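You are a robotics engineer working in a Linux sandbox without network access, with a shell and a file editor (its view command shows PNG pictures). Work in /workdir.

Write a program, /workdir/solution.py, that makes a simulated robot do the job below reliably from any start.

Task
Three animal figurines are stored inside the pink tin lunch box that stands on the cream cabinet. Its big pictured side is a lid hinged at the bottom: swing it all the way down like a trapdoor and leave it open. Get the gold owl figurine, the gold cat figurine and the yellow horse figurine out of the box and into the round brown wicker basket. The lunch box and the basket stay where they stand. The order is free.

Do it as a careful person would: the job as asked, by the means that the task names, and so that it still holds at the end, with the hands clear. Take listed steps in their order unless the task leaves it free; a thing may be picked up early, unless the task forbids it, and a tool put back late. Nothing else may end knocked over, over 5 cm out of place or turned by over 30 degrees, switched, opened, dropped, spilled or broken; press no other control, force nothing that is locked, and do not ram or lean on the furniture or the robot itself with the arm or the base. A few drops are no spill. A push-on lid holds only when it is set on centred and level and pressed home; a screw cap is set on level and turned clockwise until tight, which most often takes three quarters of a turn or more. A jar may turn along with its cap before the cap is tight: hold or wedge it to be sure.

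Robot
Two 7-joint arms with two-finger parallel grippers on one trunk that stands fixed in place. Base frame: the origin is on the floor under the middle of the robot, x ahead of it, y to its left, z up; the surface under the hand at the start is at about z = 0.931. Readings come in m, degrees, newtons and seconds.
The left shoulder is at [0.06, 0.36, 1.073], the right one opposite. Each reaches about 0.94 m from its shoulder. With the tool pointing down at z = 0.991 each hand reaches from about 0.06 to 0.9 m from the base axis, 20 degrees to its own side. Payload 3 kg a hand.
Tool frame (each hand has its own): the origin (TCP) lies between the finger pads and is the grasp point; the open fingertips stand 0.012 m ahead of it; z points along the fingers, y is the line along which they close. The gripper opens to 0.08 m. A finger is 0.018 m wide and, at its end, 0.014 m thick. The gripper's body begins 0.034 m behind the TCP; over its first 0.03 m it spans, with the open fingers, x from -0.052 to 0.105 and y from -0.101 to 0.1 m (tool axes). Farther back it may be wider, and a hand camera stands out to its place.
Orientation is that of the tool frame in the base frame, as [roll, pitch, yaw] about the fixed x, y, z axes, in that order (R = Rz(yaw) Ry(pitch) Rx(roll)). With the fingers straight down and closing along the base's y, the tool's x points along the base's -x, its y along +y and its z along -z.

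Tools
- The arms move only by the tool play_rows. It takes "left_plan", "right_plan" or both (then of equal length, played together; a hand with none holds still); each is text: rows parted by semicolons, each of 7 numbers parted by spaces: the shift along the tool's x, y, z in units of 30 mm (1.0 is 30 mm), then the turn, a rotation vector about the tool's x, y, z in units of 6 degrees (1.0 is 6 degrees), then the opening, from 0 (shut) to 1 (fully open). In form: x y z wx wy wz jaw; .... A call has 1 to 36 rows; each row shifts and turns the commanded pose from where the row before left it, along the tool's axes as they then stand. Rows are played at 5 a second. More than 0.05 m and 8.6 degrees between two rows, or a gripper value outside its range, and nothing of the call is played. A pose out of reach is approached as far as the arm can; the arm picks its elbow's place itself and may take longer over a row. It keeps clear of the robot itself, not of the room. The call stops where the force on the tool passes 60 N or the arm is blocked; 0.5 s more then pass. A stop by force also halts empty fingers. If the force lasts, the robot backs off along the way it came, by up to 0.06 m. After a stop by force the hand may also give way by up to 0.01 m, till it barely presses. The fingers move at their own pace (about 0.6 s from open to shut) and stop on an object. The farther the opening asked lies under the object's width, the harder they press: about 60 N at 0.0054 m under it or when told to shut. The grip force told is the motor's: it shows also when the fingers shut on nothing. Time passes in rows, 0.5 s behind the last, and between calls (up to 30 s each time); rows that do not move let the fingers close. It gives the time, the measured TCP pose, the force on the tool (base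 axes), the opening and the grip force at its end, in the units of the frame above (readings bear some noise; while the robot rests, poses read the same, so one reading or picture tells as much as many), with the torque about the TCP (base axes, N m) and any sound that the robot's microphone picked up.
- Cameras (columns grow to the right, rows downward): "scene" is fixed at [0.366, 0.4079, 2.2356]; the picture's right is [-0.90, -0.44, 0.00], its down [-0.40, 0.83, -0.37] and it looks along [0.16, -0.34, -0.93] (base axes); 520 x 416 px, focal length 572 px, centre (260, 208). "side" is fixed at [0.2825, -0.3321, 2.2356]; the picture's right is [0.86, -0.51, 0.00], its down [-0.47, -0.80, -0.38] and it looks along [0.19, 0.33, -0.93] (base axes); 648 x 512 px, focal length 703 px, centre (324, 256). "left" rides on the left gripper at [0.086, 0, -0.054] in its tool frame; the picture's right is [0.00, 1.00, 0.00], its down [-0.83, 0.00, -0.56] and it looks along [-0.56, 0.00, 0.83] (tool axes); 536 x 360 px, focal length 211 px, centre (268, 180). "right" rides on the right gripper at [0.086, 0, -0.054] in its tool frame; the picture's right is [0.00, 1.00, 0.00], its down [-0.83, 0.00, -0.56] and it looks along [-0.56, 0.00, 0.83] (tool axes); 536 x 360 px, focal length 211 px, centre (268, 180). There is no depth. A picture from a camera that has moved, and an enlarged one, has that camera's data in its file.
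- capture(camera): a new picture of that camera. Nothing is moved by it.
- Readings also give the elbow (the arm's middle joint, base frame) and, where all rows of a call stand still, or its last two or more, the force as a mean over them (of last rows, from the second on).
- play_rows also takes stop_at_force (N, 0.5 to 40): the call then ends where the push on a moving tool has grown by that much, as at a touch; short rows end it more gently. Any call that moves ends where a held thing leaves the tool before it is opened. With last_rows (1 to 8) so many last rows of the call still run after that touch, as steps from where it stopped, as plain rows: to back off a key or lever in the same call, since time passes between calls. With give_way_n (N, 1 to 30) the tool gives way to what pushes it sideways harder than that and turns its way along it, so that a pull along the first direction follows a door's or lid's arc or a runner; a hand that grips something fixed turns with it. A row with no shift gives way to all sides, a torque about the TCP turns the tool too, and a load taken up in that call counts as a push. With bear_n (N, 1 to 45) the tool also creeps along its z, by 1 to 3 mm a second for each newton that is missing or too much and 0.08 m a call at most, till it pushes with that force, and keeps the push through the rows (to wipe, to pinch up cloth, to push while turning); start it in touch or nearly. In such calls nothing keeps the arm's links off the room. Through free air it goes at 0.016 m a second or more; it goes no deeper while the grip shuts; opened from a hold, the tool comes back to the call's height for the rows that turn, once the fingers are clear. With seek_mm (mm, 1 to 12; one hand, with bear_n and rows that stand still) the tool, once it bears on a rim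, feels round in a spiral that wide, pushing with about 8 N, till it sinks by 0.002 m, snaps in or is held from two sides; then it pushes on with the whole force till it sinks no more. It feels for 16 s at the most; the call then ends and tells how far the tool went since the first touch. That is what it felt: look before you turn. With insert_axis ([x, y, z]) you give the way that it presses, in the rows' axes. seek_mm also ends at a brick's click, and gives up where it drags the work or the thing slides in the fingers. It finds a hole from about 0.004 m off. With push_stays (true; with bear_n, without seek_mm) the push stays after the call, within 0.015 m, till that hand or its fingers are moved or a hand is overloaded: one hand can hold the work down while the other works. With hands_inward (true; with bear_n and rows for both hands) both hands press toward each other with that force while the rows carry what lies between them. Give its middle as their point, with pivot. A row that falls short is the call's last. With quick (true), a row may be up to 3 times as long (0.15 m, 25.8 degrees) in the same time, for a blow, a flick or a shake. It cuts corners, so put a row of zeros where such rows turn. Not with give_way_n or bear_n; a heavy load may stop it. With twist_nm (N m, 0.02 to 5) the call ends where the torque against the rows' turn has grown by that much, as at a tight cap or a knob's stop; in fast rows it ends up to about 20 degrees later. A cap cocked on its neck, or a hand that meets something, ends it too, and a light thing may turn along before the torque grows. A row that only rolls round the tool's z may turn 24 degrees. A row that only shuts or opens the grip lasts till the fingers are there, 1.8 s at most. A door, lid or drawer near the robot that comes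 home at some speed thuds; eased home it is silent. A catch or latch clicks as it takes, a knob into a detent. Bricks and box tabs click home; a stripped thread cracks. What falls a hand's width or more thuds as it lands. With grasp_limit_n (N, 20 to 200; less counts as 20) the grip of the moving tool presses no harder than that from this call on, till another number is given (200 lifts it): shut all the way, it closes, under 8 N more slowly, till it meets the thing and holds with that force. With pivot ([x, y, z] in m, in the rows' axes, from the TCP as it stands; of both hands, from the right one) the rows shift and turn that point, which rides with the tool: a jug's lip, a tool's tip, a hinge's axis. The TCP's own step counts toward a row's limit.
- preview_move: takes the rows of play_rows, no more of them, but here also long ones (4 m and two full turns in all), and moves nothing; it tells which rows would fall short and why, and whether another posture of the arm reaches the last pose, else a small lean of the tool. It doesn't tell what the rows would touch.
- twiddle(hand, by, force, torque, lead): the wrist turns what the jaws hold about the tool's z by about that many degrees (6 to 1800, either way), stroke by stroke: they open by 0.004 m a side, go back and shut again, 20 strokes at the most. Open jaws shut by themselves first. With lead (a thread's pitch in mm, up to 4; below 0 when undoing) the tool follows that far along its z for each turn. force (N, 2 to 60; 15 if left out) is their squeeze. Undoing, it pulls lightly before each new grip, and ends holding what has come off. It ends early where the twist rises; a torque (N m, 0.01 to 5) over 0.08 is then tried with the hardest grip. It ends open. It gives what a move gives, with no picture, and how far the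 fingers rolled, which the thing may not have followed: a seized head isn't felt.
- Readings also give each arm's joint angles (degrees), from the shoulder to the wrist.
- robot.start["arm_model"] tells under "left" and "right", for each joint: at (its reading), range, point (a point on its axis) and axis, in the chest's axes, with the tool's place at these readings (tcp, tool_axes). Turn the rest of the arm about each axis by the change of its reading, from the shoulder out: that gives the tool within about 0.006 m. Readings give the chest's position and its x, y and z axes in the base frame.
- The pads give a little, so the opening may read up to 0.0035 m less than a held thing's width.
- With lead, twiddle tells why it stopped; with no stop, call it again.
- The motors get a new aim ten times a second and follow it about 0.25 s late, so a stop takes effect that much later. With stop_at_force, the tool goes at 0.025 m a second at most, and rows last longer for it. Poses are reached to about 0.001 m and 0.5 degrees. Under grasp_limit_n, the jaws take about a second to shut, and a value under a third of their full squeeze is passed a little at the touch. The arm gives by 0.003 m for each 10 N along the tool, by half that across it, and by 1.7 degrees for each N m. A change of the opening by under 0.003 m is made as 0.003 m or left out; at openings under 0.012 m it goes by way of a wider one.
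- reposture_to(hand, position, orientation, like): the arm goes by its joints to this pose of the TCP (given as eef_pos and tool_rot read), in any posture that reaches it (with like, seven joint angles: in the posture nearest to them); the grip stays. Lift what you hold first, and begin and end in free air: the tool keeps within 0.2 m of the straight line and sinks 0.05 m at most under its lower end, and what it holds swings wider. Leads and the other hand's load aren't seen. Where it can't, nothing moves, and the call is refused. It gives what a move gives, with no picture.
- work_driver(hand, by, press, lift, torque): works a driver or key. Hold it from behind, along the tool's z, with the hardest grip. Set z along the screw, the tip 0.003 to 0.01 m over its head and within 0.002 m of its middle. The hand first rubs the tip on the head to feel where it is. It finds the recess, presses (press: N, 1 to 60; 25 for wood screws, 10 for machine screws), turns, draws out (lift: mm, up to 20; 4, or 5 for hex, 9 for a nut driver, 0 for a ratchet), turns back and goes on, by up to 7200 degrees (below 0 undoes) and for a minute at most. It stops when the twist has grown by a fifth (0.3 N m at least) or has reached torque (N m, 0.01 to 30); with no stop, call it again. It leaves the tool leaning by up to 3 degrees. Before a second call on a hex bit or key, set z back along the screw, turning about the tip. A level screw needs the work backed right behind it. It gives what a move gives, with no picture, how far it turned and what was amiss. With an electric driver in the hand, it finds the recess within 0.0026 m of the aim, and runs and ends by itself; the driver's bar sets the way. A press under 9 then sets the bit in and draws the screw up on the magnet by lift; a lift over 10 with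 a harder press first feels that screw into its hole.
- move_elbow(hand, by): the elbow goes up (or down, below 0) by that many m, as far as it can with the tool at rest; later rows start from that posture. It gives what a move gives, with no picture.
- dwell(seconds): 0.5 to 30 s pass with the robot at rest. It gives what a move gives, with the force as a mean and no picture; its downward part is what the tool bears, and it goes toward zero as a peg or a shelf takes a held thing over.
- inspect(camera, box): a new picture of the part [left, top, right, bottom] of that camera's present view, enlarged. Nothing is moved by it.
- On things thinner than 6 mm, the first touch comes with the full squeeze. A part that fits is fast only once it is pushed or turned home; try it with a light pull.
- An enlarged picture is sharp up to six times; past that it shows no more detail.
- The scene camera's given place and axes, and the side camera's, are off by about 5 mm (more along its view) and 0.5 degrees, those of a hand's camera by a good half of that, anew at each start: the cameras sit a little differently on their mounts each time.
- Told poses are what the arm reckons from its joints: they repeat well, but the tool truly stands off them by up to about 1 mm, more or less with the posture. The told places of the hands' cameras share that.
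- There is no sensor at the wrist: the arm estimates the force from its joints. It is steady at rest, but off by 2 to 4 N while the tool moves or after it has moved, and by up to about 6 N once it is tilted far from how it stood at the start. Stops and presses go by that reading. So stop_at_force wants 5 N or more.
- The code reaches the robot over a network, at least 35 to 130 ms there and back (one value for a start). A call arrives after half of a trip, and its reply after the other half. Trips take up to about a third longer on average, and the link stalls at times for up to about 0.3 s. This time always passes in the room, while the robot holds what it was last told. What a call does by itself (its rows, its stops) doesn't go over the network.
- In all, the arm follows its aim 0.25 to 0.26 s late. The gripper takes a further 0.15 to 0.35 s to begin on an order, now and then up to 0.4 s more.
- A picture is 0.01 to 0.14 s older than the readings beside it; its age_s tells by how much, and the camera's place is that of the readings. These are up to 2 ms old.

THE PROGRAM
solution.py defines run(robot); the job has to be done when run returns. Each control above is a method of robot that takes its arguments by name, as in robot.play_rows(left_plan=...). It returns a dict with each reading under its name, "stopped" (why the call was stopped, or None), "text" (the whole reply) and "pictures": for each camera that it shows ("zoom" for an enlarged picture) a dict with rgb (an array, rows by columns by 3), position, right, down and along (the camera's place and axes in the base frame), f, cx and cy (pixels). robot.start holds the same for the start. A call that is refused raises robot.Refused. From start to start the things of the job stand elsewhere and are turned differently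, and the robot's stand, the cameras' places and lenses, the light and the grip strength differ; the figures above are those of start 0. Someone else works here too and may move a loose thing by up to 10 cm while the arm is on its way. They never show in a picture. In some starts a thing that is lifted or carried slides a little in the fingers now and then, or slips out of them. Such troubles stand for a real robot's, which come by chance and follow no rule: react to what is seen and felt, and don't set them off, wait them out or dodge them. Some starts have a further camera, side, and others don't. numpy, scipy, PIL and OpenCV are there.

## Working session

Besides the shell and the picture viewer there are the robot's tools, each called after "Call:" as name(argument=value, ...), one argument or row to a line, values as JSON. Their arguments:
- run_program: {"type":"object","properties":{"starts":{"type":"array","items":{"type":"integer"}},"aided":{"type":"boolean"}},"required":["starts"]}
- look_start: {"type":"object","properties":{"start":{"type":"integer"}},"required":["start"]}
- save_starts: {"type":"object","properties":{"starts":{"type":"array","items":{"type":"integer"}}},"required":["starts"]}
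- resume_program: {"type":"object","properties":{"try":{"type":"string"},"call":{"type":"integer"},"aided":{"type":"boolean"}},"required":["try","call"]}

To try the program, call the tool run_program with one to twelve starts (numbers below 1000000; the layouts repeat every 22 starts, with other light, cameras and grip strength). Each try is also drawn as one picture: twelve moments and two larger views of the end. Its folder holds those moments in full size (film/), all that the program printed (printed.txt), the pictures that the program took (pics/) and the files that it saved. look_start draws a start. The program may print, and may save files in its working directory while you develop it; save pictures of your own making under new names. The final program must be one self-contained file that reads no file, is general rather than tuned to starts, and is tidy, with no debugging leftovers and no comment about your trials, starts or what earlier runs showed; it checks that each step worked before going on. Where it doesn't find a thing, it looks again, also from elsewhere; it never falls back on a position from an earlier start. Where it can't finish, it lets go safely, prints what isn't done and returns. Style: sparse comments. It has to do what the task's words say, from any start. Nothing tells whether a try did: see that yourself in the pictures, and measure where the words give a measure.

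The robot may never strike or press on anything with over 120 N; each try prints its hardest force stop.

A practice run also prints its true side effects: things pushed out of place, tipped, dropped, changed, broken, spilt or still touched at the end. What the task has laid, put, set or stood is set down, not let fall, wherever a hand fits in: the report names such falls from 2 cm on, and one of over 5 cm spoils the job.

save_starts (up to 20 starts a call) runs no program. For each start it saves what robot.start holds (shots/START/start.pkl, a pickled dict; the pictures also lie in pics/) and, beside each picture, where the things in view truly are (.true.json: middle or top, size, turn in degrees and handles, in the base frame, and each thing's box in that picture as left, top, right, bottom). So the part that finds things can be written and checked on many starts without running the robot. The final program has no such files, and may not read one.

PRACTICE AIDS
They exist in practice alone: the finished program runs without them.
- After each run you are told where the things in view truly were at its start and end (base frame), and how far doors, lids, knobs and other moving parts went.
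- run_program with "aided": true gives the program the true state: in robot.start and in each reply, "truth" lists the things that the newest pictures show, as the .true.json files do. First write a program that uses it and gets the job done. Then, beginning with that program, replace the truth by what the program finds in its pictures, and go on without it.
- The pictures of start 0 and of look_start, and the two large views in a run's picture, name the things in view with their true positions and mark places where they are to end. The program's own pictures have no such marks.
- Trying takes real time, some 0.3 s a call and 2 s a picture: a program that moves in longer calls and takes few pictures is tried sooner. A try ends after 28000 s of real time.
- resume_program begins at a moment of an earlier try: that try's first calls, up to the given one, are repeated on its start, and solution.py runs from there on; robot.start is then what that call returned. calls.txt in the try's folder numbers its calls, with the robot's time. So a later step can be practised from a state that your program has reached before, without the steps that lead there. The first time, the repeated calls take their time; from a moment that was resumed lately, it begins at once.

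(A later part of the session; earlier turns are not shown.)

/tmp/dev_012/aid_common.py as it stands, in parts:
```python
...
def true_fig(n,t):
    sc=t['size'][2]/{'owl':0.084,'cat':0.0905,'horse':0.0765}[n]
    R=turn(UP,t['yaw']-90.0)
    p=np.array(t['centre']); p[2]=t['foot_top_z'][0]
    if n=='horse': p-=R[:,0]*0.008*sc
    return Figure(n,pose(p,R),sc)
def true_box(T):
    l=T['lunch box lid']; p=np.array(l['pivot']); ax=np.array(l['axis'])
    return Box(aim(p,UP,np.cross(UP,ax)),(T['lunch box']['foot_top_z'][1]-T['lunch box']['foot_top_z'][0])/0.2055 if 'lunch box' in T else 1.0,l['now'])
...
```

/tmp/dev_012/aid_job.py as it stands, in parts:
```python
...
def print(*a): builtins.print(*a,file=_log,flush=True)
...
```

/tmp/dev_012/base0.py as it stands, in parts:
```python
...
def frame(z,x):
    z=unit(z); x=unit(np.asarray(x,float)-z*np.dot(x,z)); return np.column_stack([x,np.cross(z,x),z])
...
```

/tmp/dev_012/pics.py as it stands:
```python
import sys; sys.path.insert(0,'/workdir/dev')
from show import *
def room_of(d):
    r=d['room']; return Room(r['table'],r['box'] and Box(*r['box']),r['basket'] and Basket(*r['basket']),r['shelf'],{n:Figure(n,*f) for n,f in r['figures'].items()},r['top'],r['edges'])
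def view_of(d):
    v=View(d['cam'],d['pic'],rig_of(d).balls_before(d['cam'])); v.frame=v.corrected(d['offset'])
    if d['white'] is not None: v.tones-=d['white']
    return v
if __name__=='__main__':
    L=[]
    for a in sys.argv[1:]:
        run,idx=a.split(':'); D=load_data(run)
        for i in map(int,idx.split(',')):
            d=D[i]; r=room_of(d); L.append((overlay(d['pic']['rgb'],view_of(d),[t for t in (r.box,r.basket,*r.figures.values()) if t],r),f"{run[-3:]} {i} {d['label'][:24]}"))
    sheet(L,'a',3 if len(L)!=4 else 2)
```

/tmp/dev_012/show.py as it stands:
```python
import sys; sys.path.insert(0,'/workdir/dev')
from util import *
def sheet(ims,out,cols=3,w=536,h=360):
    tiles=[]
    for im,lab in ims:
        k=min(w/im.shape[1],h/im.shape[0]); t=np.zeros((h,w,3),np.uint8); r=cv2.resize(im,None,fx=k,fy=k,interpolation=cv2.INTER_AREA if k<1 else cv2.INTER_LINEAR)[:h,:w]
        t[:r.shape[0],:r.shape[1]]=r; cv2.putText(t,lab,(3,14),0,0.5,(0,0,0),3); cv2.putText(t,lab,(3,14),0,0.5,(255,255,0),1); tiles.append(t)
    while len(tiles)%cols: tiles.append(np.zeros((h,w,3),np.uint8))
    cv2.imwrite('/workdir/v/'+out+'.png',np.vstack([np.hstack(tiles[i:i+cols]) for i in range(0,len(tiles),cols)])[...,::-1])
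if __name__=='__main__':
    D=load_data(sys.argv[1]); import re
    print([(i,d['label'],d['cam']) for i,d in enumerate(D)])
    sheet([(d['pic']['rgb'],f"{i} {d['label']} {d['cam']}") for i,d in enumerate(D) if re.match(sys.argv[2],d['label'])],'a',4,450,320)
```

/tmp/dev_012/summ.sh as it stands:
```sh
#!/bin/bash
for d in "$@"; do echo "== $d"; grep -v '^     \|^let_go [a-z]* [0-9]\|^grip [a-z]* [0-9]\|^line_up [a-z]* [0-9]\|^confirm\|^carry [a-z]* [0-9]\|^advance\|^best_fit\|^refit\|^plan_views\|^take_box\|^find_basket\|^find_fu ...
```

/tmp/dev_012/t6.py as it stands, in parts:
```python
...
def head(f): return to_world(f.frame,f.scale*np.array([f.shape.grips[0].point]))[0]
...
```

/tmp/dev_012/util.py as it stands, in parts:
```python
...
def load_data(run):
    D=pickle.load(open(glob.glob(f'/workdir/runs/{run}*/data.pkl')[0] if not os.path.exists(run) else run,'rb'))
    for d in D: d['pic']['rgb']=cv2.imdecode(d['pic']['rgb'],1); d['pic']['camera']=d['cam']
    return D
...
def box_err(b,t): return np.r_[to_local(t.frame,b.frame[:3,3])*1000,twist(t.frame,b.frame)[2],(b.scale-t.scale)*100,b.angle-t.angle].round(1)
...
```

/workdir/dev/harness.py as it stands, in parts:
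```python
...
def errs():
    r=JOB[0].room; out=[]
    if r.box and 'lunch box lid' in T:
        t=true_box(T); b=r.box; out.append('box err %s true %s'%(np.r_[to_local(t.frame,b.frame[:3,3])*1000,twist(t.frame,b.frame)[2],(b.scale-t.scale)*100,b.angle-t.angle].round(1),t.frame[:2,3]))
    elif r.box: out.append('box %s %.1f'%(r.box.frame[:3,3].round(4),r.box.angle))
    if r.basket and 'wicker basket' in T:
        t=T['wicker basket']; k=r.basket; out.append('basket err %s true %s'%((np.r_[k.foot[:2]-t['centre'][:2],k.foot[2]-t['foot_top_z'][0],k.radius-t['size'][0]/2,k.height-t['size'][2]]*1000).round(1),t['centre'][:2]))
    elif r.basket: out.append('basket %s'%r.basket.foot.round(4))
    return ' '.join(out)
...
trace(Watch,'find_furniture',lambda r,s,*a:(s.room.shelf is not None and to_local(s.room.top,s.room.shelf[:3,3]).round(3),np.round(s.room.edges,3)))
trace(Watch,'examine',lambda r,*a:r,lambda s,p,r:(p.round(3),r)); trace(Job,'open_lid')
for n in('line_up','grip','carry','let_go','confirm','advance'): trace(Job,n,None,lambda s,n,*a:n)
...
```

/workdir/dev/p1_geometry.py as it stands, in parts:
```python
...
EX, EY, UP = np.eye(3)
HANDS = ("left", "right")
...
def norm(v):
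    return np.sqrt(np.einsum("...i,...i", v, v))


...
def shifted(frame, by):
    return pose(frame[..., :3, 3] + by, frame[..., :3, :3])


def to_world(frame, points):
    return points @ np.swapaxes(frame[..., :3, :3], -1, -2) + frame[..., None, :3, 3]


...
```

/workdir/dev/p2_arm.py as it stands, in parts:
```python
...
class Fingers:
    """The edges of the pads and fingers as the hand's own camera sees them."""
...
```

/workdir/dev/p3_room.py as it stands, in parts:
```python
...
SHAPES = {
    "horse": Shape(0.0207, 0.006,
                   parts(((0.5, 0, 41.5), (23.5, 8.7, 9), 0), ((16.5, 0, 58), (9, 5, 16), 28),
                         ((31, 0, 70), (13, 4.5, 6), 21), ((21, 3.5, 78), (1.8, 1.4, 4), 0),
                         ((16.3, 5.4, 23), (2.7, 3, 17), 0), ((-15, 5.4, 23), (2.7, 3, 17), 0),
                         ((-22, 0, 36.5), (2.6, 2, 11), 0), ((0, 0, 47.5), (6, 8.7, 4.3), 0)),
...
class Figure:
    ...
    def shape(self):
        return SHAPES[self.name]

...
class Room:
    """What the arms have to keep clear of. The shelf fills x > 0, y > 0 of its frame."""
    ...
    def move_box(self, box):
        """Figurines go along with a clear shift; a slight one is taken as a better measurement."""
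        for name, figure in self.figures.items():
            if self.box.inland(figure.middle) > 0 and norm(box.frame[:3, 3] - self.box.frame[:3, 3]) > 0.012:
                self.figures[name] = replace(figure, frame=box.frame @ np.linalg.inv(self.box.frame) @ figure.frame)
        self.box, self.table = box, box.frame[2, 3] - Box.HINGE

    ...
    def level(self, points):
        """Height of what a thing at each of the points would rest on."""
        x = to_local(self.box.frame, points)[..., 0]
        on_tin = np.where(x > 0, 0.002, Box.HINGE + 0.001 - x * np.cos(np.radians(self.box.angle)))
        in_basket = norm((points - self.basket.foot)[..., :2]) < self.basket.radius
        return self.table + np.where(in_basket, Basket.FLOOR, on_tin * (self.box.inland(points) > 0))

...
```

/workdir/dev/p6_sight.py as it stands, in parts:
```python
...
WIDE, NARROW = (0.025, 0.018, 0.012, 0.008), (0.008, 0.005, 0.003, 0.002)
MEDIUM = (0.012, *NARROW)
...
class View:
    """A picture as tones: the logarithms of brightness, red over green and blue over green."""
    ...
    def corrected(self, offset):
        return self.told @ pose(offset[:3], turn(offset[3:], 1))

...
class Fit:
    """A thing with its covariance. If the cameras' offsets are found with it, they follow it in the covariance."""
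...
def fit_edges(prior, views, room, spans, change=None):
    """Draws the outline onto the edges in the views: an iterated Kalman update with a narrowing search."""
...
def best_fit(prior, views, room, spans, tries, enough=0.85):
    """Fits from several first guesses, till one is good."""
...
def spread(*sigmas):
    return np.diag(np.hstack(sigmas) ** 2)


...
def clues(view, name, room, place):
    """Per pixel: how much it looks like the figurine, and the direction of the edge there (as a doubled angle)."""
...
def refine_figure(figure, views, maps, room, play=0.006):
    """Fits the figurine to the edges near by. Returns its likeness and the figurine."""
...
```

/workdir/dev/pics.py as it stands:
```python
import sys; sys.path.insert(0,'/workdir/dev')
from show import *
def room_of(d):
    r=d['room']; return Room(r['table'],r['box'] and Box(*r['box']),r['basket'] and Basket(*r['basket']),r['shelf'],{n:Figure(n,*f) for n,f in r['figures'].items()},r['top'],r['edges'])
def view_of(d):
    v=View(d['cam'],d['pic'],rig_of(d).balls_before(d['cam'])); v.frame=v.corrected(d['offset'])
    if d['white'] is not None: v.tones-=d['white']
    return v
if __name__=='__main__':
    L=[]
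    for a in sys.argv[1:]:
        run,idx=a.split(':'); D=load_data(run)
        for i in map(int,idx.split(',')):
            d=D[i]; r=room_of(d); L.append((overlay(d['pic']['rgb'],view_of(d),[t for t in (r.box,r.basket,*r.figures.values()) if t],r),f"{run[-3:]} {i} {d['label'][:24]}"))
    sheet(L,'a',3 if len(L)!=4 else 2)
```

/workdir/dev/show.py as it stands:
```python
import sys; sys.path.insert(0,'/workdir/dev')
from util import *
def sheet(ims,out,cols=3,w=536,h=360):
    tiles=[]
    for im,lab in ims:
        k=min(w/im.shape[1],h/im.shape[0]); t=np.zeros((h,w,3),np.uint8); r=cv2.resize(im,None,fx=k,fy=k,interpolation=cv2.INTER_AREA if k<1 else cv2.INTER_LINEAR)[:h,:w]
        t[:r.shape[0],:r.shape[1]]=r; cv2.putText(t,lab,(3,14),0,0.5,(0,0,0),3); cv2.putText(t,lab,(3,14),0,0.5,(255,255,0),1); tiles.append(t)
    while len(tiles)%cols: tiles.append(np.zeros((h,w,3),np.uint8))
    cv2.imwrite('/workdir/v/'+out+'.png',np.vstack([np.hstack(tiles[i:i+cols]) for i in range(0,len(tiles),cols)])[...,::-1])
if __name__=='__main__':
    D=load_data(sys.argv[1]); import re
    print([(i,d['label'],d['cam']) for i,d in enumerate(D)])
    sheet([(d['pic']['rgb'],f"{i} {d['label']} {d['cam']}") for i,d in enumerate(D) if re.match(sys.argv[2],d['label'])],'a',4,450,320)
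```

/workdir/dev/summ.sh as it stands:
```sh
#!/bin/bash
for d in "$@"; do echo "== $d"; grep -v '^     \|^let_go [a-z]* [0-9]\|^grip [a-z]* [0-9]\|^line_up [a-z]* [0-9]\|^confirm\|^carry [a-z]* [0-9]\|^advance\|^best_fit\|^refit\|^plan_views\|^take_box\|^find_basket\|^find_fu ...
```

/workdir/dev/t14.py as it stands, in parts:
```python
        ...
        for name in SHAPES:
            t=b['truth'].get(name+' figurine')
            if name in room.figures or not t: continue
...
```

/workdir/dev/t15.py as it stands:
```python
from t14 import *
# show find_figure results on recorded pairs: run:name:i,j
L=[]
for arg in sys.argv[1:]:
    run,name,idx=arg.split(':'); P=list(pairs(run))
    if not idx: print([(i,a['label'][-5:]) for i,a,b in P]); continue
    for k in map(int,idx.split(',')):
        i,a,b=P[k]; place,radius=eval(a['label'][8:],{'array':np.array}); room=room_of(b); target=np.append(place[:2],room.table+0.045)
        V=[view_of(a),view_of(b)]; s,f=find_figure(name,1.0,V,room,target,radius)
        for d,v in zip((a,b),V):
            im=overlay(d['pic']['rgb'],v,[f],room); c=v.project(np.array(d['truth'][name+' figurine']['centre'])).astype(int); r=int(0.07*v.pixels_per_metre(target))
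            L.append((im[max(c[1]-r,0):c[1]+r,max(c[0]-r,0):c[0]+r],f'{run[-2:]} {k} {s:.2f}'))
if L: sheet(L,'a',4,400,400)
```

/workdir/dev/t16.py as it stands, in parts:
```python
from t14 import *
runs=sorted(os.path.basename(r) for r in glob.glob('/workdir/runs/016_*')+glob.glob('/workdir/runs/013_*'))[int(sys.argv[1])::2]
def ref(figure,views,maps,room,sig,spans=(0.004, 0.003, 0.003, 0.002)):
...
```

View /workdir/v/a.png

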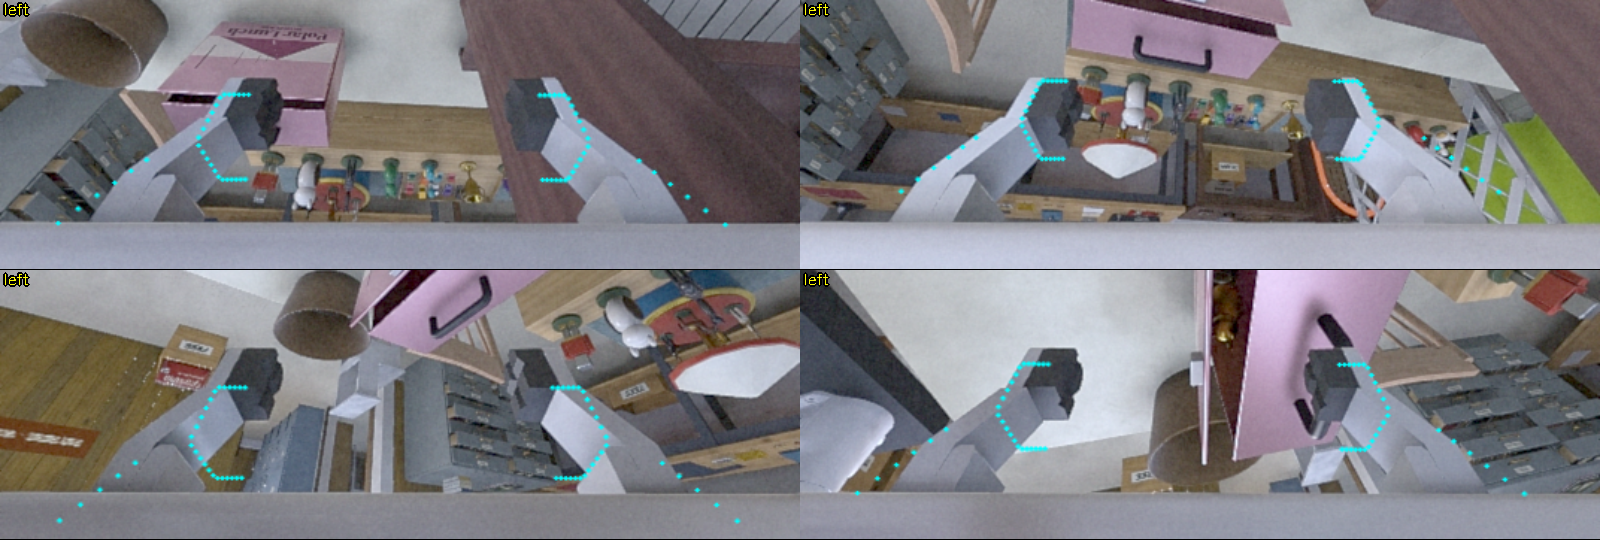

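```bash
cd /workdir/dev && cat > t17.py <<'EOF'
from pics import *
runs=sorted(os.path.basename(r) for r in glob.glob('/workdir/runs/016_*'))[int(sys.argv[1])::2]
for run in runs:
    D=load_data(run)[:70]
    for h in HANDS:
        X=[d for d in D if d['cam']==h]
        if len(X)<8: continue
        doubt=spread([0.004, 0.004, 0.008, 0.6, 0.6, 0.4] * 2, [0.003, 0.003, 0.008, 1, 1, 1] * 2)
        d=X[0]; v=View(h,d['pic'],np.zeros((0,4)))
        out=''
        for k in (0.99,1,1.01):
            v.focal=d['pic']['f']*k
            f=best_fit(Fit(Fingers(d['tools'][h],d['w'][h]),block_diag(spread(0.0002),doubt),np.zeros((4,6))),[v],Room(0),(0.005,0.003,0.002,0.0015),150,0.94)
            cov,off=f.covariance[1:,1:],f.offsets; sh=[]
            for rep in range(2):
              c=block_diag(spread(0.0005,0.0005,0.0005,0.3,0.01,0.3),cov)
              for grp in ([x for x in X if x['truth']['lunch box lid']['now']<10 and 'surv' in x['label']][1:],[x for x in X if x['truth']['lunch box lid']['now']>80 and x['label'][:4] in('exam','line')][:8]):
                if not grp: continue
                T=grp[-1]['truth']; room=room_of(grp[-1]); box=replace(true_box(T),scale=room.box.scale if not sh else r.thing.scale); V=[view_of(x) for x in grp]
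                for w in V: w.focal*=k
                r=fit_edges(Fit(box,c,off),V,room,(0.006,0.005,0.003,0.002,0.002)); off=r.offsets; c[6:,6:]=r.covariance[6:,6:]; sh.append(r.share)
            out+=' | %.2f'%np.mean(sh[len(sh)//2:])+(' %s sc %.3f/%.3f'%((off[v.index]*[1e3,1e3,1e3,1,1,1]).round(2),r.thing.scale,room.box.scale) if k==1 else '')
        print(run[4:],h,out,flush=True)
EOF
export OMP_NUM_THREADS=1; (timeout 570 python t17.py 0 > /tmp/a.txt 2>&1 & timeout 570 python t17.py 1 > /tmp/b.txt 2>&1 & wait); cat /tmp/a.txt /tmp/b.txt | cut -c1-260
```

```text
start48 left  | 0.94 | 0.93 [  2.76   3.33 -12.05  -0.05  -0.16  -0.01] sc 1.028/1.025 | 0.90
start48 right  | 0.87 | 0.88 [ 0.5   3.97 -4.52  0.29 -0.18 -0.11] sc 1.020/1.025 | 0.89
start60 left  | 0.93 | 0.91 [-0.54  1.59 -1.36 -0.04  0.25 -0.11] sc 0.993/0.992 | 0.85
start60 right  | 0.88 | 0.93 [ 0.68  0.48  0.49 -0.14 -0.05  0.06] sc 0.992/0.992 | 0.95
start65 left  | 0.90 | 0.90 [-1.82  3.59  3.49  0.18  0.04  0.03] sc 0.967/0.966 | 0.90
start65 right  | 0.88 | 0.92 [ 0.64  0.04  1.51  0.22 -0.26 -0.21] sc 0.963/0.966 | 0.94
start67 left  | 0.92 | 0.91 [-0.95  3.51 -7.51  0.27 -0.2   0.04] sc 1.008/1.011 | 0.90
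start67 right  | 0.88 | 0.91 [ 2.55  2.76  0.18  0.28  0.36 -0.48] sc 1.001/1.011 | 0.95
start69 left  | 0.83 | 0.89 [-0.44  2.76 -2.37  0.   -0.05 -0.32] sc 1.021/1.033 | 0.87
start69 right  | 0.96 | 0.97 [ 1.3   3.41  3.66  0.08 -0.07 -0.12] sc 1.027/1.033 | 0.94
start58 left  | 0.89 | 0.89 [ 0.87  3.11 -3.65  0.16  0.09  0.05] sc 1.005/1.004 | 0.88
start61 left  | 0.89 | 0.89 [ 1.09  1.21  0.49  0.01 -0.04  0.04] sc 0.974/0.981 | 0.88
start61 right  | 0.89 | 0.88 [ 0.57  0.13 -6.97 -0.03  0.04 -0.35] sc 0.971/0.981 | 0.88
start66 left  | 0.86 | 0.90 [ 0.94  0.75  2.49 -0.25  0.25 -0.2 ] sc 0.993/1.004 | 0.90
start68 left  | 0.78 | 0.75 [ 2.17 -3.24 -2.15  0.35 -0.45  0.08] sc 1.008/1.023 | 0.74
start68 right  | 0.96 | 0.96 [ 0.59  1.88 -2.29  0.24 -0.11  0.08] sc 1.013/1.023 | 0.96
start70 left  | 0.91 | 0.87 [-2.25  2.43 -1.53 -0.05 -0.1  -0.04] sc 1.025/1.024 | 0.87
start70 right  | 0.91 | 0.92 [-1.23  0.9   3.26  0.45  0.24  0.13] sc 1.020/1.024 | 0.90
```

```bash
cd /workdir/dev && cat > t18.py <<'EOF'
from t14 import *
runs=sorted(os.path.basename(r) for r in glob.glob('/workdir/runs/016_*')+glob.glob('/workdir/runs/012_*'))[int(sys.argv[1])::2]
tot=[]
for run in runs:
    D=load_data(run)
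    doubt=spread([0.004, 0.004, 0.008, 0.6, 0.6, 0.4] * 2, [0.0025, 0.0025, 0.008, .22, .22, .22] * 2); off=np.zeros((4,6))
    for h in HANDS:
        d=[d for d in D if d['cam']==h][0]
        f=best_fit(Fit(Fingers(d['tools'][h],d['w'][h]),block_diag(spread(0.0002),doubt),off),[View(h,d['pic'],np.zeros((0,4)))],Room(0),(0.005,0.003,0.002,0.0015),150,0.94)
        doubt,off=f.covariance[1:,1:],f.offsets
    S=[d for d in D if d['label'].startswith('survey') and d['cam'] in HANDS][2:6]; E=[d for d in D if d['label'].startswith('examine') and d['cam'] in HANDS][:4]
    room=room_of(E[0]); room.box=replace(room.box,angle=7); T=E[3]['truth']
    f1=best_fit(Fit(room.box,block_diag(spread(0.015, 0.015, 0.007, 3, 0.02, 2),doubt),off),[view_of(d) for d in S[1::2]],room,MEDIUM,10,0.82)
    V=[view_of(d) for d in E]
    def report(f):
        room.move_box(f.thing); out=[]
        for v in V: v.frame=v.corrected(f.offsets[v.index])
        for name in SHAPES:
            g=true_fig(name,T[name+' figurine']); head=lambda f:to_world(f.frame,f.scale*np.array([f.shape.grips[0].point]))[0]
            s,k=refine_figure(replace(g,scale=1.0).shifted((room.level(g.middle)-g.frame[2,3])*UP),V[1::2],[clues(v,name,room,g.middle) for v in V[1::2]],room)
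            out.append([s,1000*norm(head(k)-head(g))])
        e=box_err(f.thing,true_box(T)); return np.r_[norm(e[:2]),abs(e[2]),np.mean(out,0)]
    a=report(replace(f1,thing=replace(f1.thing,angle=88)))
    cov=f1.covariance+block_diag(spread(0.002,0.002,0,0.5,0,1),np.zeros((24,24)))
    f2=best_fit(Fit(replace(f1.thing,angle=88),cov,f1.offsets),V,room,NARROW,4,0.85); b=report(f2)
    f3=best_fit(Fit(replace(f1.thing,angle=88),block_diag(spread(0.004,0.004,0.003,1,0.01,1),doubt),off),V,room,NARROW,4,0.85); c=report(f3)
    print(run[4:],S[0]['cam'][0],E[0]['cam'][0],a.round(2),b.round(2),c.round(2),'%.2f %.2f'%(f2.share,f3.share),flush=True); tot.append([a,b,c])
print(np.mean(tot,0).round(2))
EOF
export OMP_NUM_THREADS=1; (timeout 570 python t18.py 0 > /tmp/a.txt 2>&1 & timeout 570 python t18.py 1 > /tmp/b.txt 2>&1 & wait); cat /tmp/a.txt /tmp/b.txt | cut -c1-260
```

```text
start48 l l [1.7  0.1  0.63 1.65] [1.92 0.1  0.62 1.73] [2.33 0.   0.63 1.75] 0.93 0.95
start50 l l [0.32 2.   0.6  1.35] [2.12 1.5  0.62 1.18] [2.12 0.7  0.62 0.93] 0.97 0.97
start52 l l [0.82 0.2  0.7  1.27] [0.1  0.   0.7  1.42] [0.1  0.   0.7  1.39] 0.96 0.98
start55 l l [3.07 0.3  0.61 2.43] [1.22 0.3  0.64 1.44] [1.03 1.6  0.64 2.86] 0.93 0.98
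start57 l l [1.7  0.   0.7  1.36] [1.87 0.8  0.68 1.21] [2.62 1.4  0.69 1.87] 0.95 0.99
start59 l l [0.45 1.9  0.62 1.66] [2.19 0.8  0.68 1.06] [3.28 1.3  0.67 1.14] 0.88 0.88
start48 l l [1.7  0.2  0.64 1.32] [1.84 0.6  0.63 1.74] [2.28 0.1  0.64 1.42] 0.89 0.94
start60 l l [2.02 0.   0.65 1.22] [1.7  0.1  0.64 1.27] [2.06 0.3  0.64 1.22] 0.92 0.99
start65 l l [1.8  1.1  0.61 2.32] [2.04 2.   0.54 3.26] [2.32 0.   0.64 1.29] 0.96 0.98
start67 l l [0.45 0.3  0.64 1.12] [2.33 1.4  0.62 1.18] [2.61 1.   0.65 0.81] 0.87 0.90
start69 l l [1.03 2.8  0.6  2.12] [1.5  2.9  0.59 2.17] [2.31 1.8  0.62 2.21] 0.80 0.92
[[1.37 0.81 0.64 1.62]
 [1.71 0.95 0.63 1.6 ]
 [2.1  0.75 0.65 1.54]]
start49 l l [0.64 3.1  0.57 2.45] [2.42 3.4  0.55 2.78] [3.11 2.4  0.58 1.89] 0.86 0.91
start51 l l [2.6  2.   0.52 1.08] [2.28 1.7  0.53 1.02] [2.5  0.4  0.54 1.82] 0.89 0.92
start53 l l [2.06 0.4  0.72 1.54] [1.9  1.   0.68 1.95] [2.5  0.5  0.7  0.92] 0.98 0.99
start56 l l [1.   1.6  0.65 1.22] [2.62 2.1  0.64 1.4 ] [2.92 0.4  0.67 0.9 ] 0.94 0.98
start58 l l [2.41 0.3  0.69 1.49] [1.04 0.9  0.65 2.39] [1.43 0.3  0.67 1.74] 0.96 0.98
start60 l l [1.5  0.9  0.65 1.46] [1.63 0.7  0.65 1.42] [2.12 0.7  0.66 1.45] 0.89 0.97
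start58 l l [1.61 0.5  0.67 2.05] [2.4  1.8  0.63 2.89] [2.8  0.3  0.66 1.67] 0.94 0.96
start61 l l [0.89 1.7  0.57 0.55] [2.4  0.7  0.6  0.92] [2.66 0.2  0.61 1.29] 0.96 0.97
start66 l l [1.8  3.2  0.72 3.45] [1.53 2.9  0.72 2.96] [0.78 2.   0.71 2.5 ] 0.96 0.97
start68 l l [0.76 2.6  0.52 3.54] [3.04 2.   0.59 3.08] [3.98 1.   0.6  2.33] 0.83 0.87
start70 l l [1.58 0.4  0.63 2.35] [2.4  0.5  0.62 2.43] [2.56 0.3  0.63 2.21] 0.92 0.98
[[1.53 1.52 0.63 1.92]
 [2.15 1.61 0.62 2.11]
 [2.49 0.77 0.64 1.7 ]]
```

```bash
cd /workdir && sed -i "s/trace(Watch,'examine',lambda r,\*a:r,/trace(Watch,'examine',lambda r,*a:len(r),/" dev/harness.py; f(){ dev/summ.sh runs/$1 | grep -v '^  \|^$' | sed 's/ \[(np.float.*//' | cut -c1-150; }; f 016_start60 | tail -24; f 016_start66 | cut -c1-120 | grep -v "^compare" | head -90
```

```text
examine (array([ 0.619, -0.153,  0.97 ]), 0.19) 8.0s
find_figure  3.9s 0.00 horse err [-94.9 330.9   2.7] 121deg
find_figure  2.9s 0.23 owl lying? est [0.608 0.066 0.954] up -0.03 true [0.619, -0.15, 0.972] tilt 0
examine (array([0.625, 0.031, 0.969]), 0.08) 7.4s []
find_figure  4.0s 0.05 horse err [141.8 411.6  -6. ] 176deg
find_figure  3.3s 0.23 owl lying? est [0.634 0.139 0.952] up -0.04 true [0.619, -0.15, 0.972] tilt 0
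examine (array([0.683, 0.127, 0.931]), 0.11) 8.7s []
compare  0.1s 0.44 cat err [0.7 0.7 0.3] 2deg | prior cat err [-0.2  1.1  0.3] 4deg
find_figure  4.2s 0.20 horse lying? est [ 0.67  -0.189  0.961] up 0.42 true [0.661, -0.19, 0.969] tilt 0
find_figure  3.4s 0.27 owl lying? est [ 0.699 -0.19   0.952] up 0.00 true [0.619, -0.15, 0.972] tilt 0
examine (array([ 0.56 , -0.135,  0.926]), 0.22) 8.2s []
compare  0.1s 0.59 cat err [ 0.1 -0.1  0.1] 2deg | prior cat err [ 1.  -0.5  0.3] 2deg
find_figure  4.1s 0.20 horse err [24.4  7.4 -1.1] 115deg
find_figure  3.2s 0.46 owl err [-0.6 -0.8 -0.3] 1deg
examine (array([ 0.833, -0.137,  0.926]), 0.22) 7.9s
compare  0.1s 0.58 cat err [ 0.6  0.3 -0.2] 3deg | prior cat err [-0.1 -0.4  0.1] 2deg
find_figure  4.7s 0.41 horse err [ 0.1 -1.  -1.3] 1deg
find_figure  3.4s 0.32 owl err [-0.4 -0.5 -0.5] 2deg
examine (array([ 0.618, -0.151,  0.966]), 0.08) 9.2s
find_figure  3.7s 0.00 horse err [110.5 425.6  -6.2] 1deg
find_figure  3.0s 0.35 owl lying? est [0.735 0.395 0.952] up 0.22 true [0.619, -0.15, 0.972] tilt 0
examine (array([0.563, 0.172, 0.926]), 0.22) 7.5s
Traceback (most recent call last):
ValueError: cannot reshape array of size 0 into shape (0,newaxis)
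== runs/016_start66
survey  4.8s box err [ 0.1  1.7 -3.  -0.2  0.7 -0.1] true [0.733 0.187] basket err [-1.8  0.1 -3.  -0.4  0.8] true [0.59
plan_lid  0.2s ((10, -0.075, 1), 'left')
find_figure  1.9s 0.80 cat err [ 1.3 -0.6 -3.3] 2deg
find_figure  2.2s 0.78 horse err [-0.8  0.8 -2.9] 1deg
find_figure  2.1s 0.57 owl err [ 0.5  1.  -3. ] 2deg
examine (array([0.753, 0.188, 0.933]), 0.11) 7.0s []
plan_transfer  1.9s hand left lean 80 w 0.0111 open 0.0311 fall 0.000 cost 2.0 LID goal [0.588 0.147 1.003]
plan_transfer  1.1s hand right lean 10 w 0.0111 open 0.0311 fall 0.000 cost 0.5 BASKET goal [ 0.585 -0.203  0.997]
plan_transfer  3.3s hand left lean 50 w 0.0292 open 0.0372 fall 0.000 cost 3.1 LID goal [0.605 0.146 1.007]
plan_transfer  2.0s hand left lean 20 w 0.0292 open 0.0492 fall 0.000 cost 0.2 BASKET goal [ 0.559 -0.166  1.   ]
find_figure  2.5s 0.83 cat err [-0.5  1.4 -1.2] 2deg
examine (array([ 0.589, -0.177,  0.928]), 0.09) 5.3s []
plan_transfer  2.6s hand left lean 50 w 0.0337 open 0.0417 fall 0.000 cost 4.2 LID goal [0.605 0.146 1.009]
plan_transfer  2.2s hand left lean 10 w 0.0337 open 0.0537 fall 0.000 cost 0.4 BASKET goal [ 0.605 -0.15   0.997]
carry owl TROUBLE stopped in row 4 (left hand): the held thing left the tool; the commanded pose is now the measured one
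find_figure  2.1s 0.79 owl err [-0.5  0.3  0.2] 2deg
examine (array([0.604, 0.147, 1.064]), 0.19) 4.6s
find_figure  3.7s 0.37 owl lying? est [0.603 0.156 0.974] up 0.42 true [0.599, 0.15, 0.983] tilt 2
examine (array([0.598, 0.151, 0.977]), 0.08) 5.6s
find_figure  3.5s 0.28 owl lying? est [0.751 0.253 0.949] up -0.07 true [0.599, 0.15, 0.983] tilt 2
examine (array([0.754, 0.188, 0.933]), 0.11) 5.0s []
find_figure  3.9s 0.21 owl lying? est [ 0.595 -0.121  0.958] up 0.11 true [0.599, 0.15, 0.983] tilt 2
examine (array([ 0.591, -0.177,  0.928]), 0.09) 6.8s []
find_figure  2.1s 0.68 owl err [ 0.6  0.2 -0.5] 2deg
examine (array([0.534, 0.223, 0.928]), 0.22) 4.2s
find_figure  3.3s 0.38 owl lying? est [0.605 0.157 0.972] up 0.40 true [0.599, 0.15, 0.983] tilt 2
examine (array([0.599, 0.15 , 0.976]), 0.08) 6.0s
find_figure  3.2s 0.49 owl lying? est [0.595 0.206 0.971] up -0.40 true [0.599, 0.15, 0.983] tilt 2
examine (array([0.804, 0.214, 0.928]), 0.22) 5.9s
find_figure  2.2s 0.68 owl err [-0.  -0.1 -1. ] 2deg
examine (array([0.595, 0.206, 0.971]), 0.08) 4.1s []
plan_transfer  2.0s hand left lean 10 w 0.0339 open 0.0539 fall 0.000 cost 0.3 BASKET goal [ 0.605 -0.151  0.997]
carry owl TROUBLE stopped in row 5 (left hand): the held thing left the tool; the commanded pose is now the measured one
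find_figure  3.9s 0.67 owl lying? est [0.544 0.136 0.954] up -0.29 true [0.539, 0.133, 0.954] tilt 104
examine (array([0.599, 0.15 , 1.09 ]), 0.19) 5.9s
find_figure  3.8s 0.57 owl lying? est [0.546 0.136 0.951] up -0.26 true [0.539, 0.133, 0.954] tilt 104
examine (array([0.544, 0.136, 0.954]), 0.08) 6.5s []
plan_transfer  4.7s hand right lean 55 w 0.0334 open 0.0414 fall 0.003 cost 4.5 BASKET goal [ 0.6   -0.153  0.997]
find_figure  2.7s 0.52 horse err [-0.1  0.2 -1.9] 2deg
find_figure  4.1s 0.41 owl lying? est [ 0.612 -0.17   0.953] up -0.13 true [0.608, -0.175, 0.953] tilt 97
examine (array([ 0.596, -0.175,  0.928]), 0.09) 10.2s
find_figure  4.2s 0.29 owl lying? est [ 0.623 -0.159  0.954] up -0.01 true [0.608, -0.175, 0.953] tilt 97
examine (array([ 0.612, -0.17 ,  0.953]), 0.08) 7.4s []
find_figure  4.1s 0.45 owl lying? est [ 0.613 -0.17   0.952] up -0.14 true [0.608, -0.175, 0.953] tilt 97
examine (array([ 0.608, -0.15 ,  0.976]), 0.19) 7.4s
find_figure  4.6s 0.33 owl lying? est [ 0.617 -0.162  0.953] up -0.07 true [0.608, -0.175, 0.953] tilt 97
examine (array([ 0.613, -0.17 ,  0.952]), 0.08) 7.8s
find_figure  4.0s 0.30 owl lying? est [0.754 0.281 0.967] up 1.00 true [0.608, -0.175, 0.953] tilt 97
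examine (array([0.753, 0.187, 0.934]), 0.11) 5.9s []
find_figure  4.1s 0.31 owl lying? est [ 0.622 -0.183  0.954] up -0.11 true [0.608, -0.175, 0.953] tilt 97
examine (array([ 0.523, -0.122,  0.928]), 0.22) 7.2s
find_figure  4.4s 0.36 owl lying? est [ 0.617 -0.16   0.957] up -0.01 true [0.608, -0.175, 0.953] tilt 97
examine (array([ 0.622, -0.183,  0.954]), 0.08) 7.2s
find_figure  4.2s 0.45 owl lying? est [ 0.61  -0.171  0.953] up -0.09 true [0.608, -0.175, 0.953] tilt 97
examine (array([ 0.793, -0.131,  0.928]), 0.22) 4.6s
find_figure  4.3s 0.28 owl lying? est [ 0.621 -0.162  0.954] up -0.05 true [0.608, -0.175, 0.953] tilt 97
examine (array([ 0.61 , -0.171,  0.953]), 0.08) 7.2s []
find_figure  3.8s 0.24 owl lying? est [0.733 0.094 0.967] up 1.00 true [0.608, -0.175, 0.953] tilt 97
examine (array([0.534, 0.223, 0.928]), 0.22) 5.9s []
find_figure  3.6s 0.43 owl lying? est [0.945 0.358 0.97 ] up 0.95 true [0.608, -0.175, 0.953] tilt 97
examine (array([0.804, 0.214, 0.928]), 0.22) 6.2s
examine (array([0.945, 0.358, 0.97 ]), 0.08) 0.0s []
```

```bash
cd /workdir && f(){ dev/summ.sh runs/$1 | grep -v '^  \|^$' | sed 's/ \[(np.float.*//' | cut -c1-150; }; f 016_start60 | tail -42 | head -18; cd dev; export OMP_NUM_THREADS=1; python t15.py 016_start60:owl: 016_start66:owl:;  python t15.py 016_start60:owl:2,3 016_start66:owl:3,7
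```

```text
plan_transfer  3.0s hand left lean 80 w 0.0333 open 0.0393 fall 0.000 cost 3.6 LID goal [0.537 0.081 1.002]
compare  0.1s 0.58 owl err [-0.9  0.5 -0.6] 1deg | prior owl err [-0.1  0.6 -0.4] 1deg
compare  0.1s 0.64 owl err [-1.6  0.2  1.1] 2deg | prior owl err [-0.   0.   1.2] 1deg
plan_transfer  3.0s hand right lean 0 w 0.0333 open 0.0533 fall 0.000 cost 1.4 BASKET goal [ 0.617 -0.15   0.994]
compare  0.1s 0.73 owl err [-0.8  0.2  1. ] 2deg | prior owl err [-0.   0.   1.2] 1deg
compare  0.1s 0.25 owl err [-1.1 -0.1  3. ] 2deg | prior owl err [-0.4 -2.5  3.2] 1deg
compare  0.1s 0.47 cat err [0.3 1.4 1.9] 7deg | prior cat err [1.1 3.7 2.3] 10deg
compare  0.1s 0.53 horse err [-0.8 -0.5 -0.7] 0deg | prior horse err [ 0.2 -0.4 -0.3] 2deg
find_figure  4.1s 0.38 owl err [-0.4 -0.1 -0.6] 0deg
examine (array([ 0.651, -0.165,  0.926]), 0.09) 5.7s
compare  0.1s 0.42 cat err [0.1 1.2 1.1] 3deg | prior cat err [0.6 2.1 1.9] 7deg
compare  0.1s 0.52 horse err [-0.6 -0.7 -0.7] 1deg | prior horse err [-0.5  0.2 -0.7] 0deg
find_figure  4.3s 0.25 owl lying? est [ 0.658 -0.12   0.949] up -0.07 true [0.619, -0.15, 0.972] tilt 0
examine (array([ 0.619, -0.15 ,  0.966]), 0.08) 6.0s []
compare  0.1s 0.54 cat err [-0.1  0.3  0.3] 4deg | prior cat err [-0.7  0.9  1.1] 3deg
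compare  0.1s 0.19 horse err [-0.9 -1.1 -0.4] 2deg | prior horse err [-1.4 -1.  -0.7] 1deg
find_figure  4.0s 0.19 horse err [-0.6 -0.9 -0.7] 3deg
find_figure  3.2s 0.31 owl err [  4.7 179.4   2.4] 82deg
[(10, '0.11)'), (59, '0.09)'), (63, '0.08)'), (67, '0.19)'), (71, '0.08)'), (75, '0.11)'), (81, '0.22)'), (85, '0.22)'), (89, '0.08)'), (93, '0.22)')]
[(14, '0.11)'), (58, '0.09)'), (78, '0.19)'), (84, '0.08)'), (90, '0.11)'), (96, '0.09)'), (102, '0.22)'), (110, '0.08)'), (116, '0.22)'), (122, '0.08)'), (132, '0.19)'), (138, '0.08)'), (153, '0.09)'), (159, '0.08)'), (165, '0.19)'), (171, '0.08)'), (177, '0.11)'), (183, '0.22)'), (189, '0.08)'), (195, '0.22)'), (199, '0.08)'), (205, '0.22)'), (211, '0.22)')]
```

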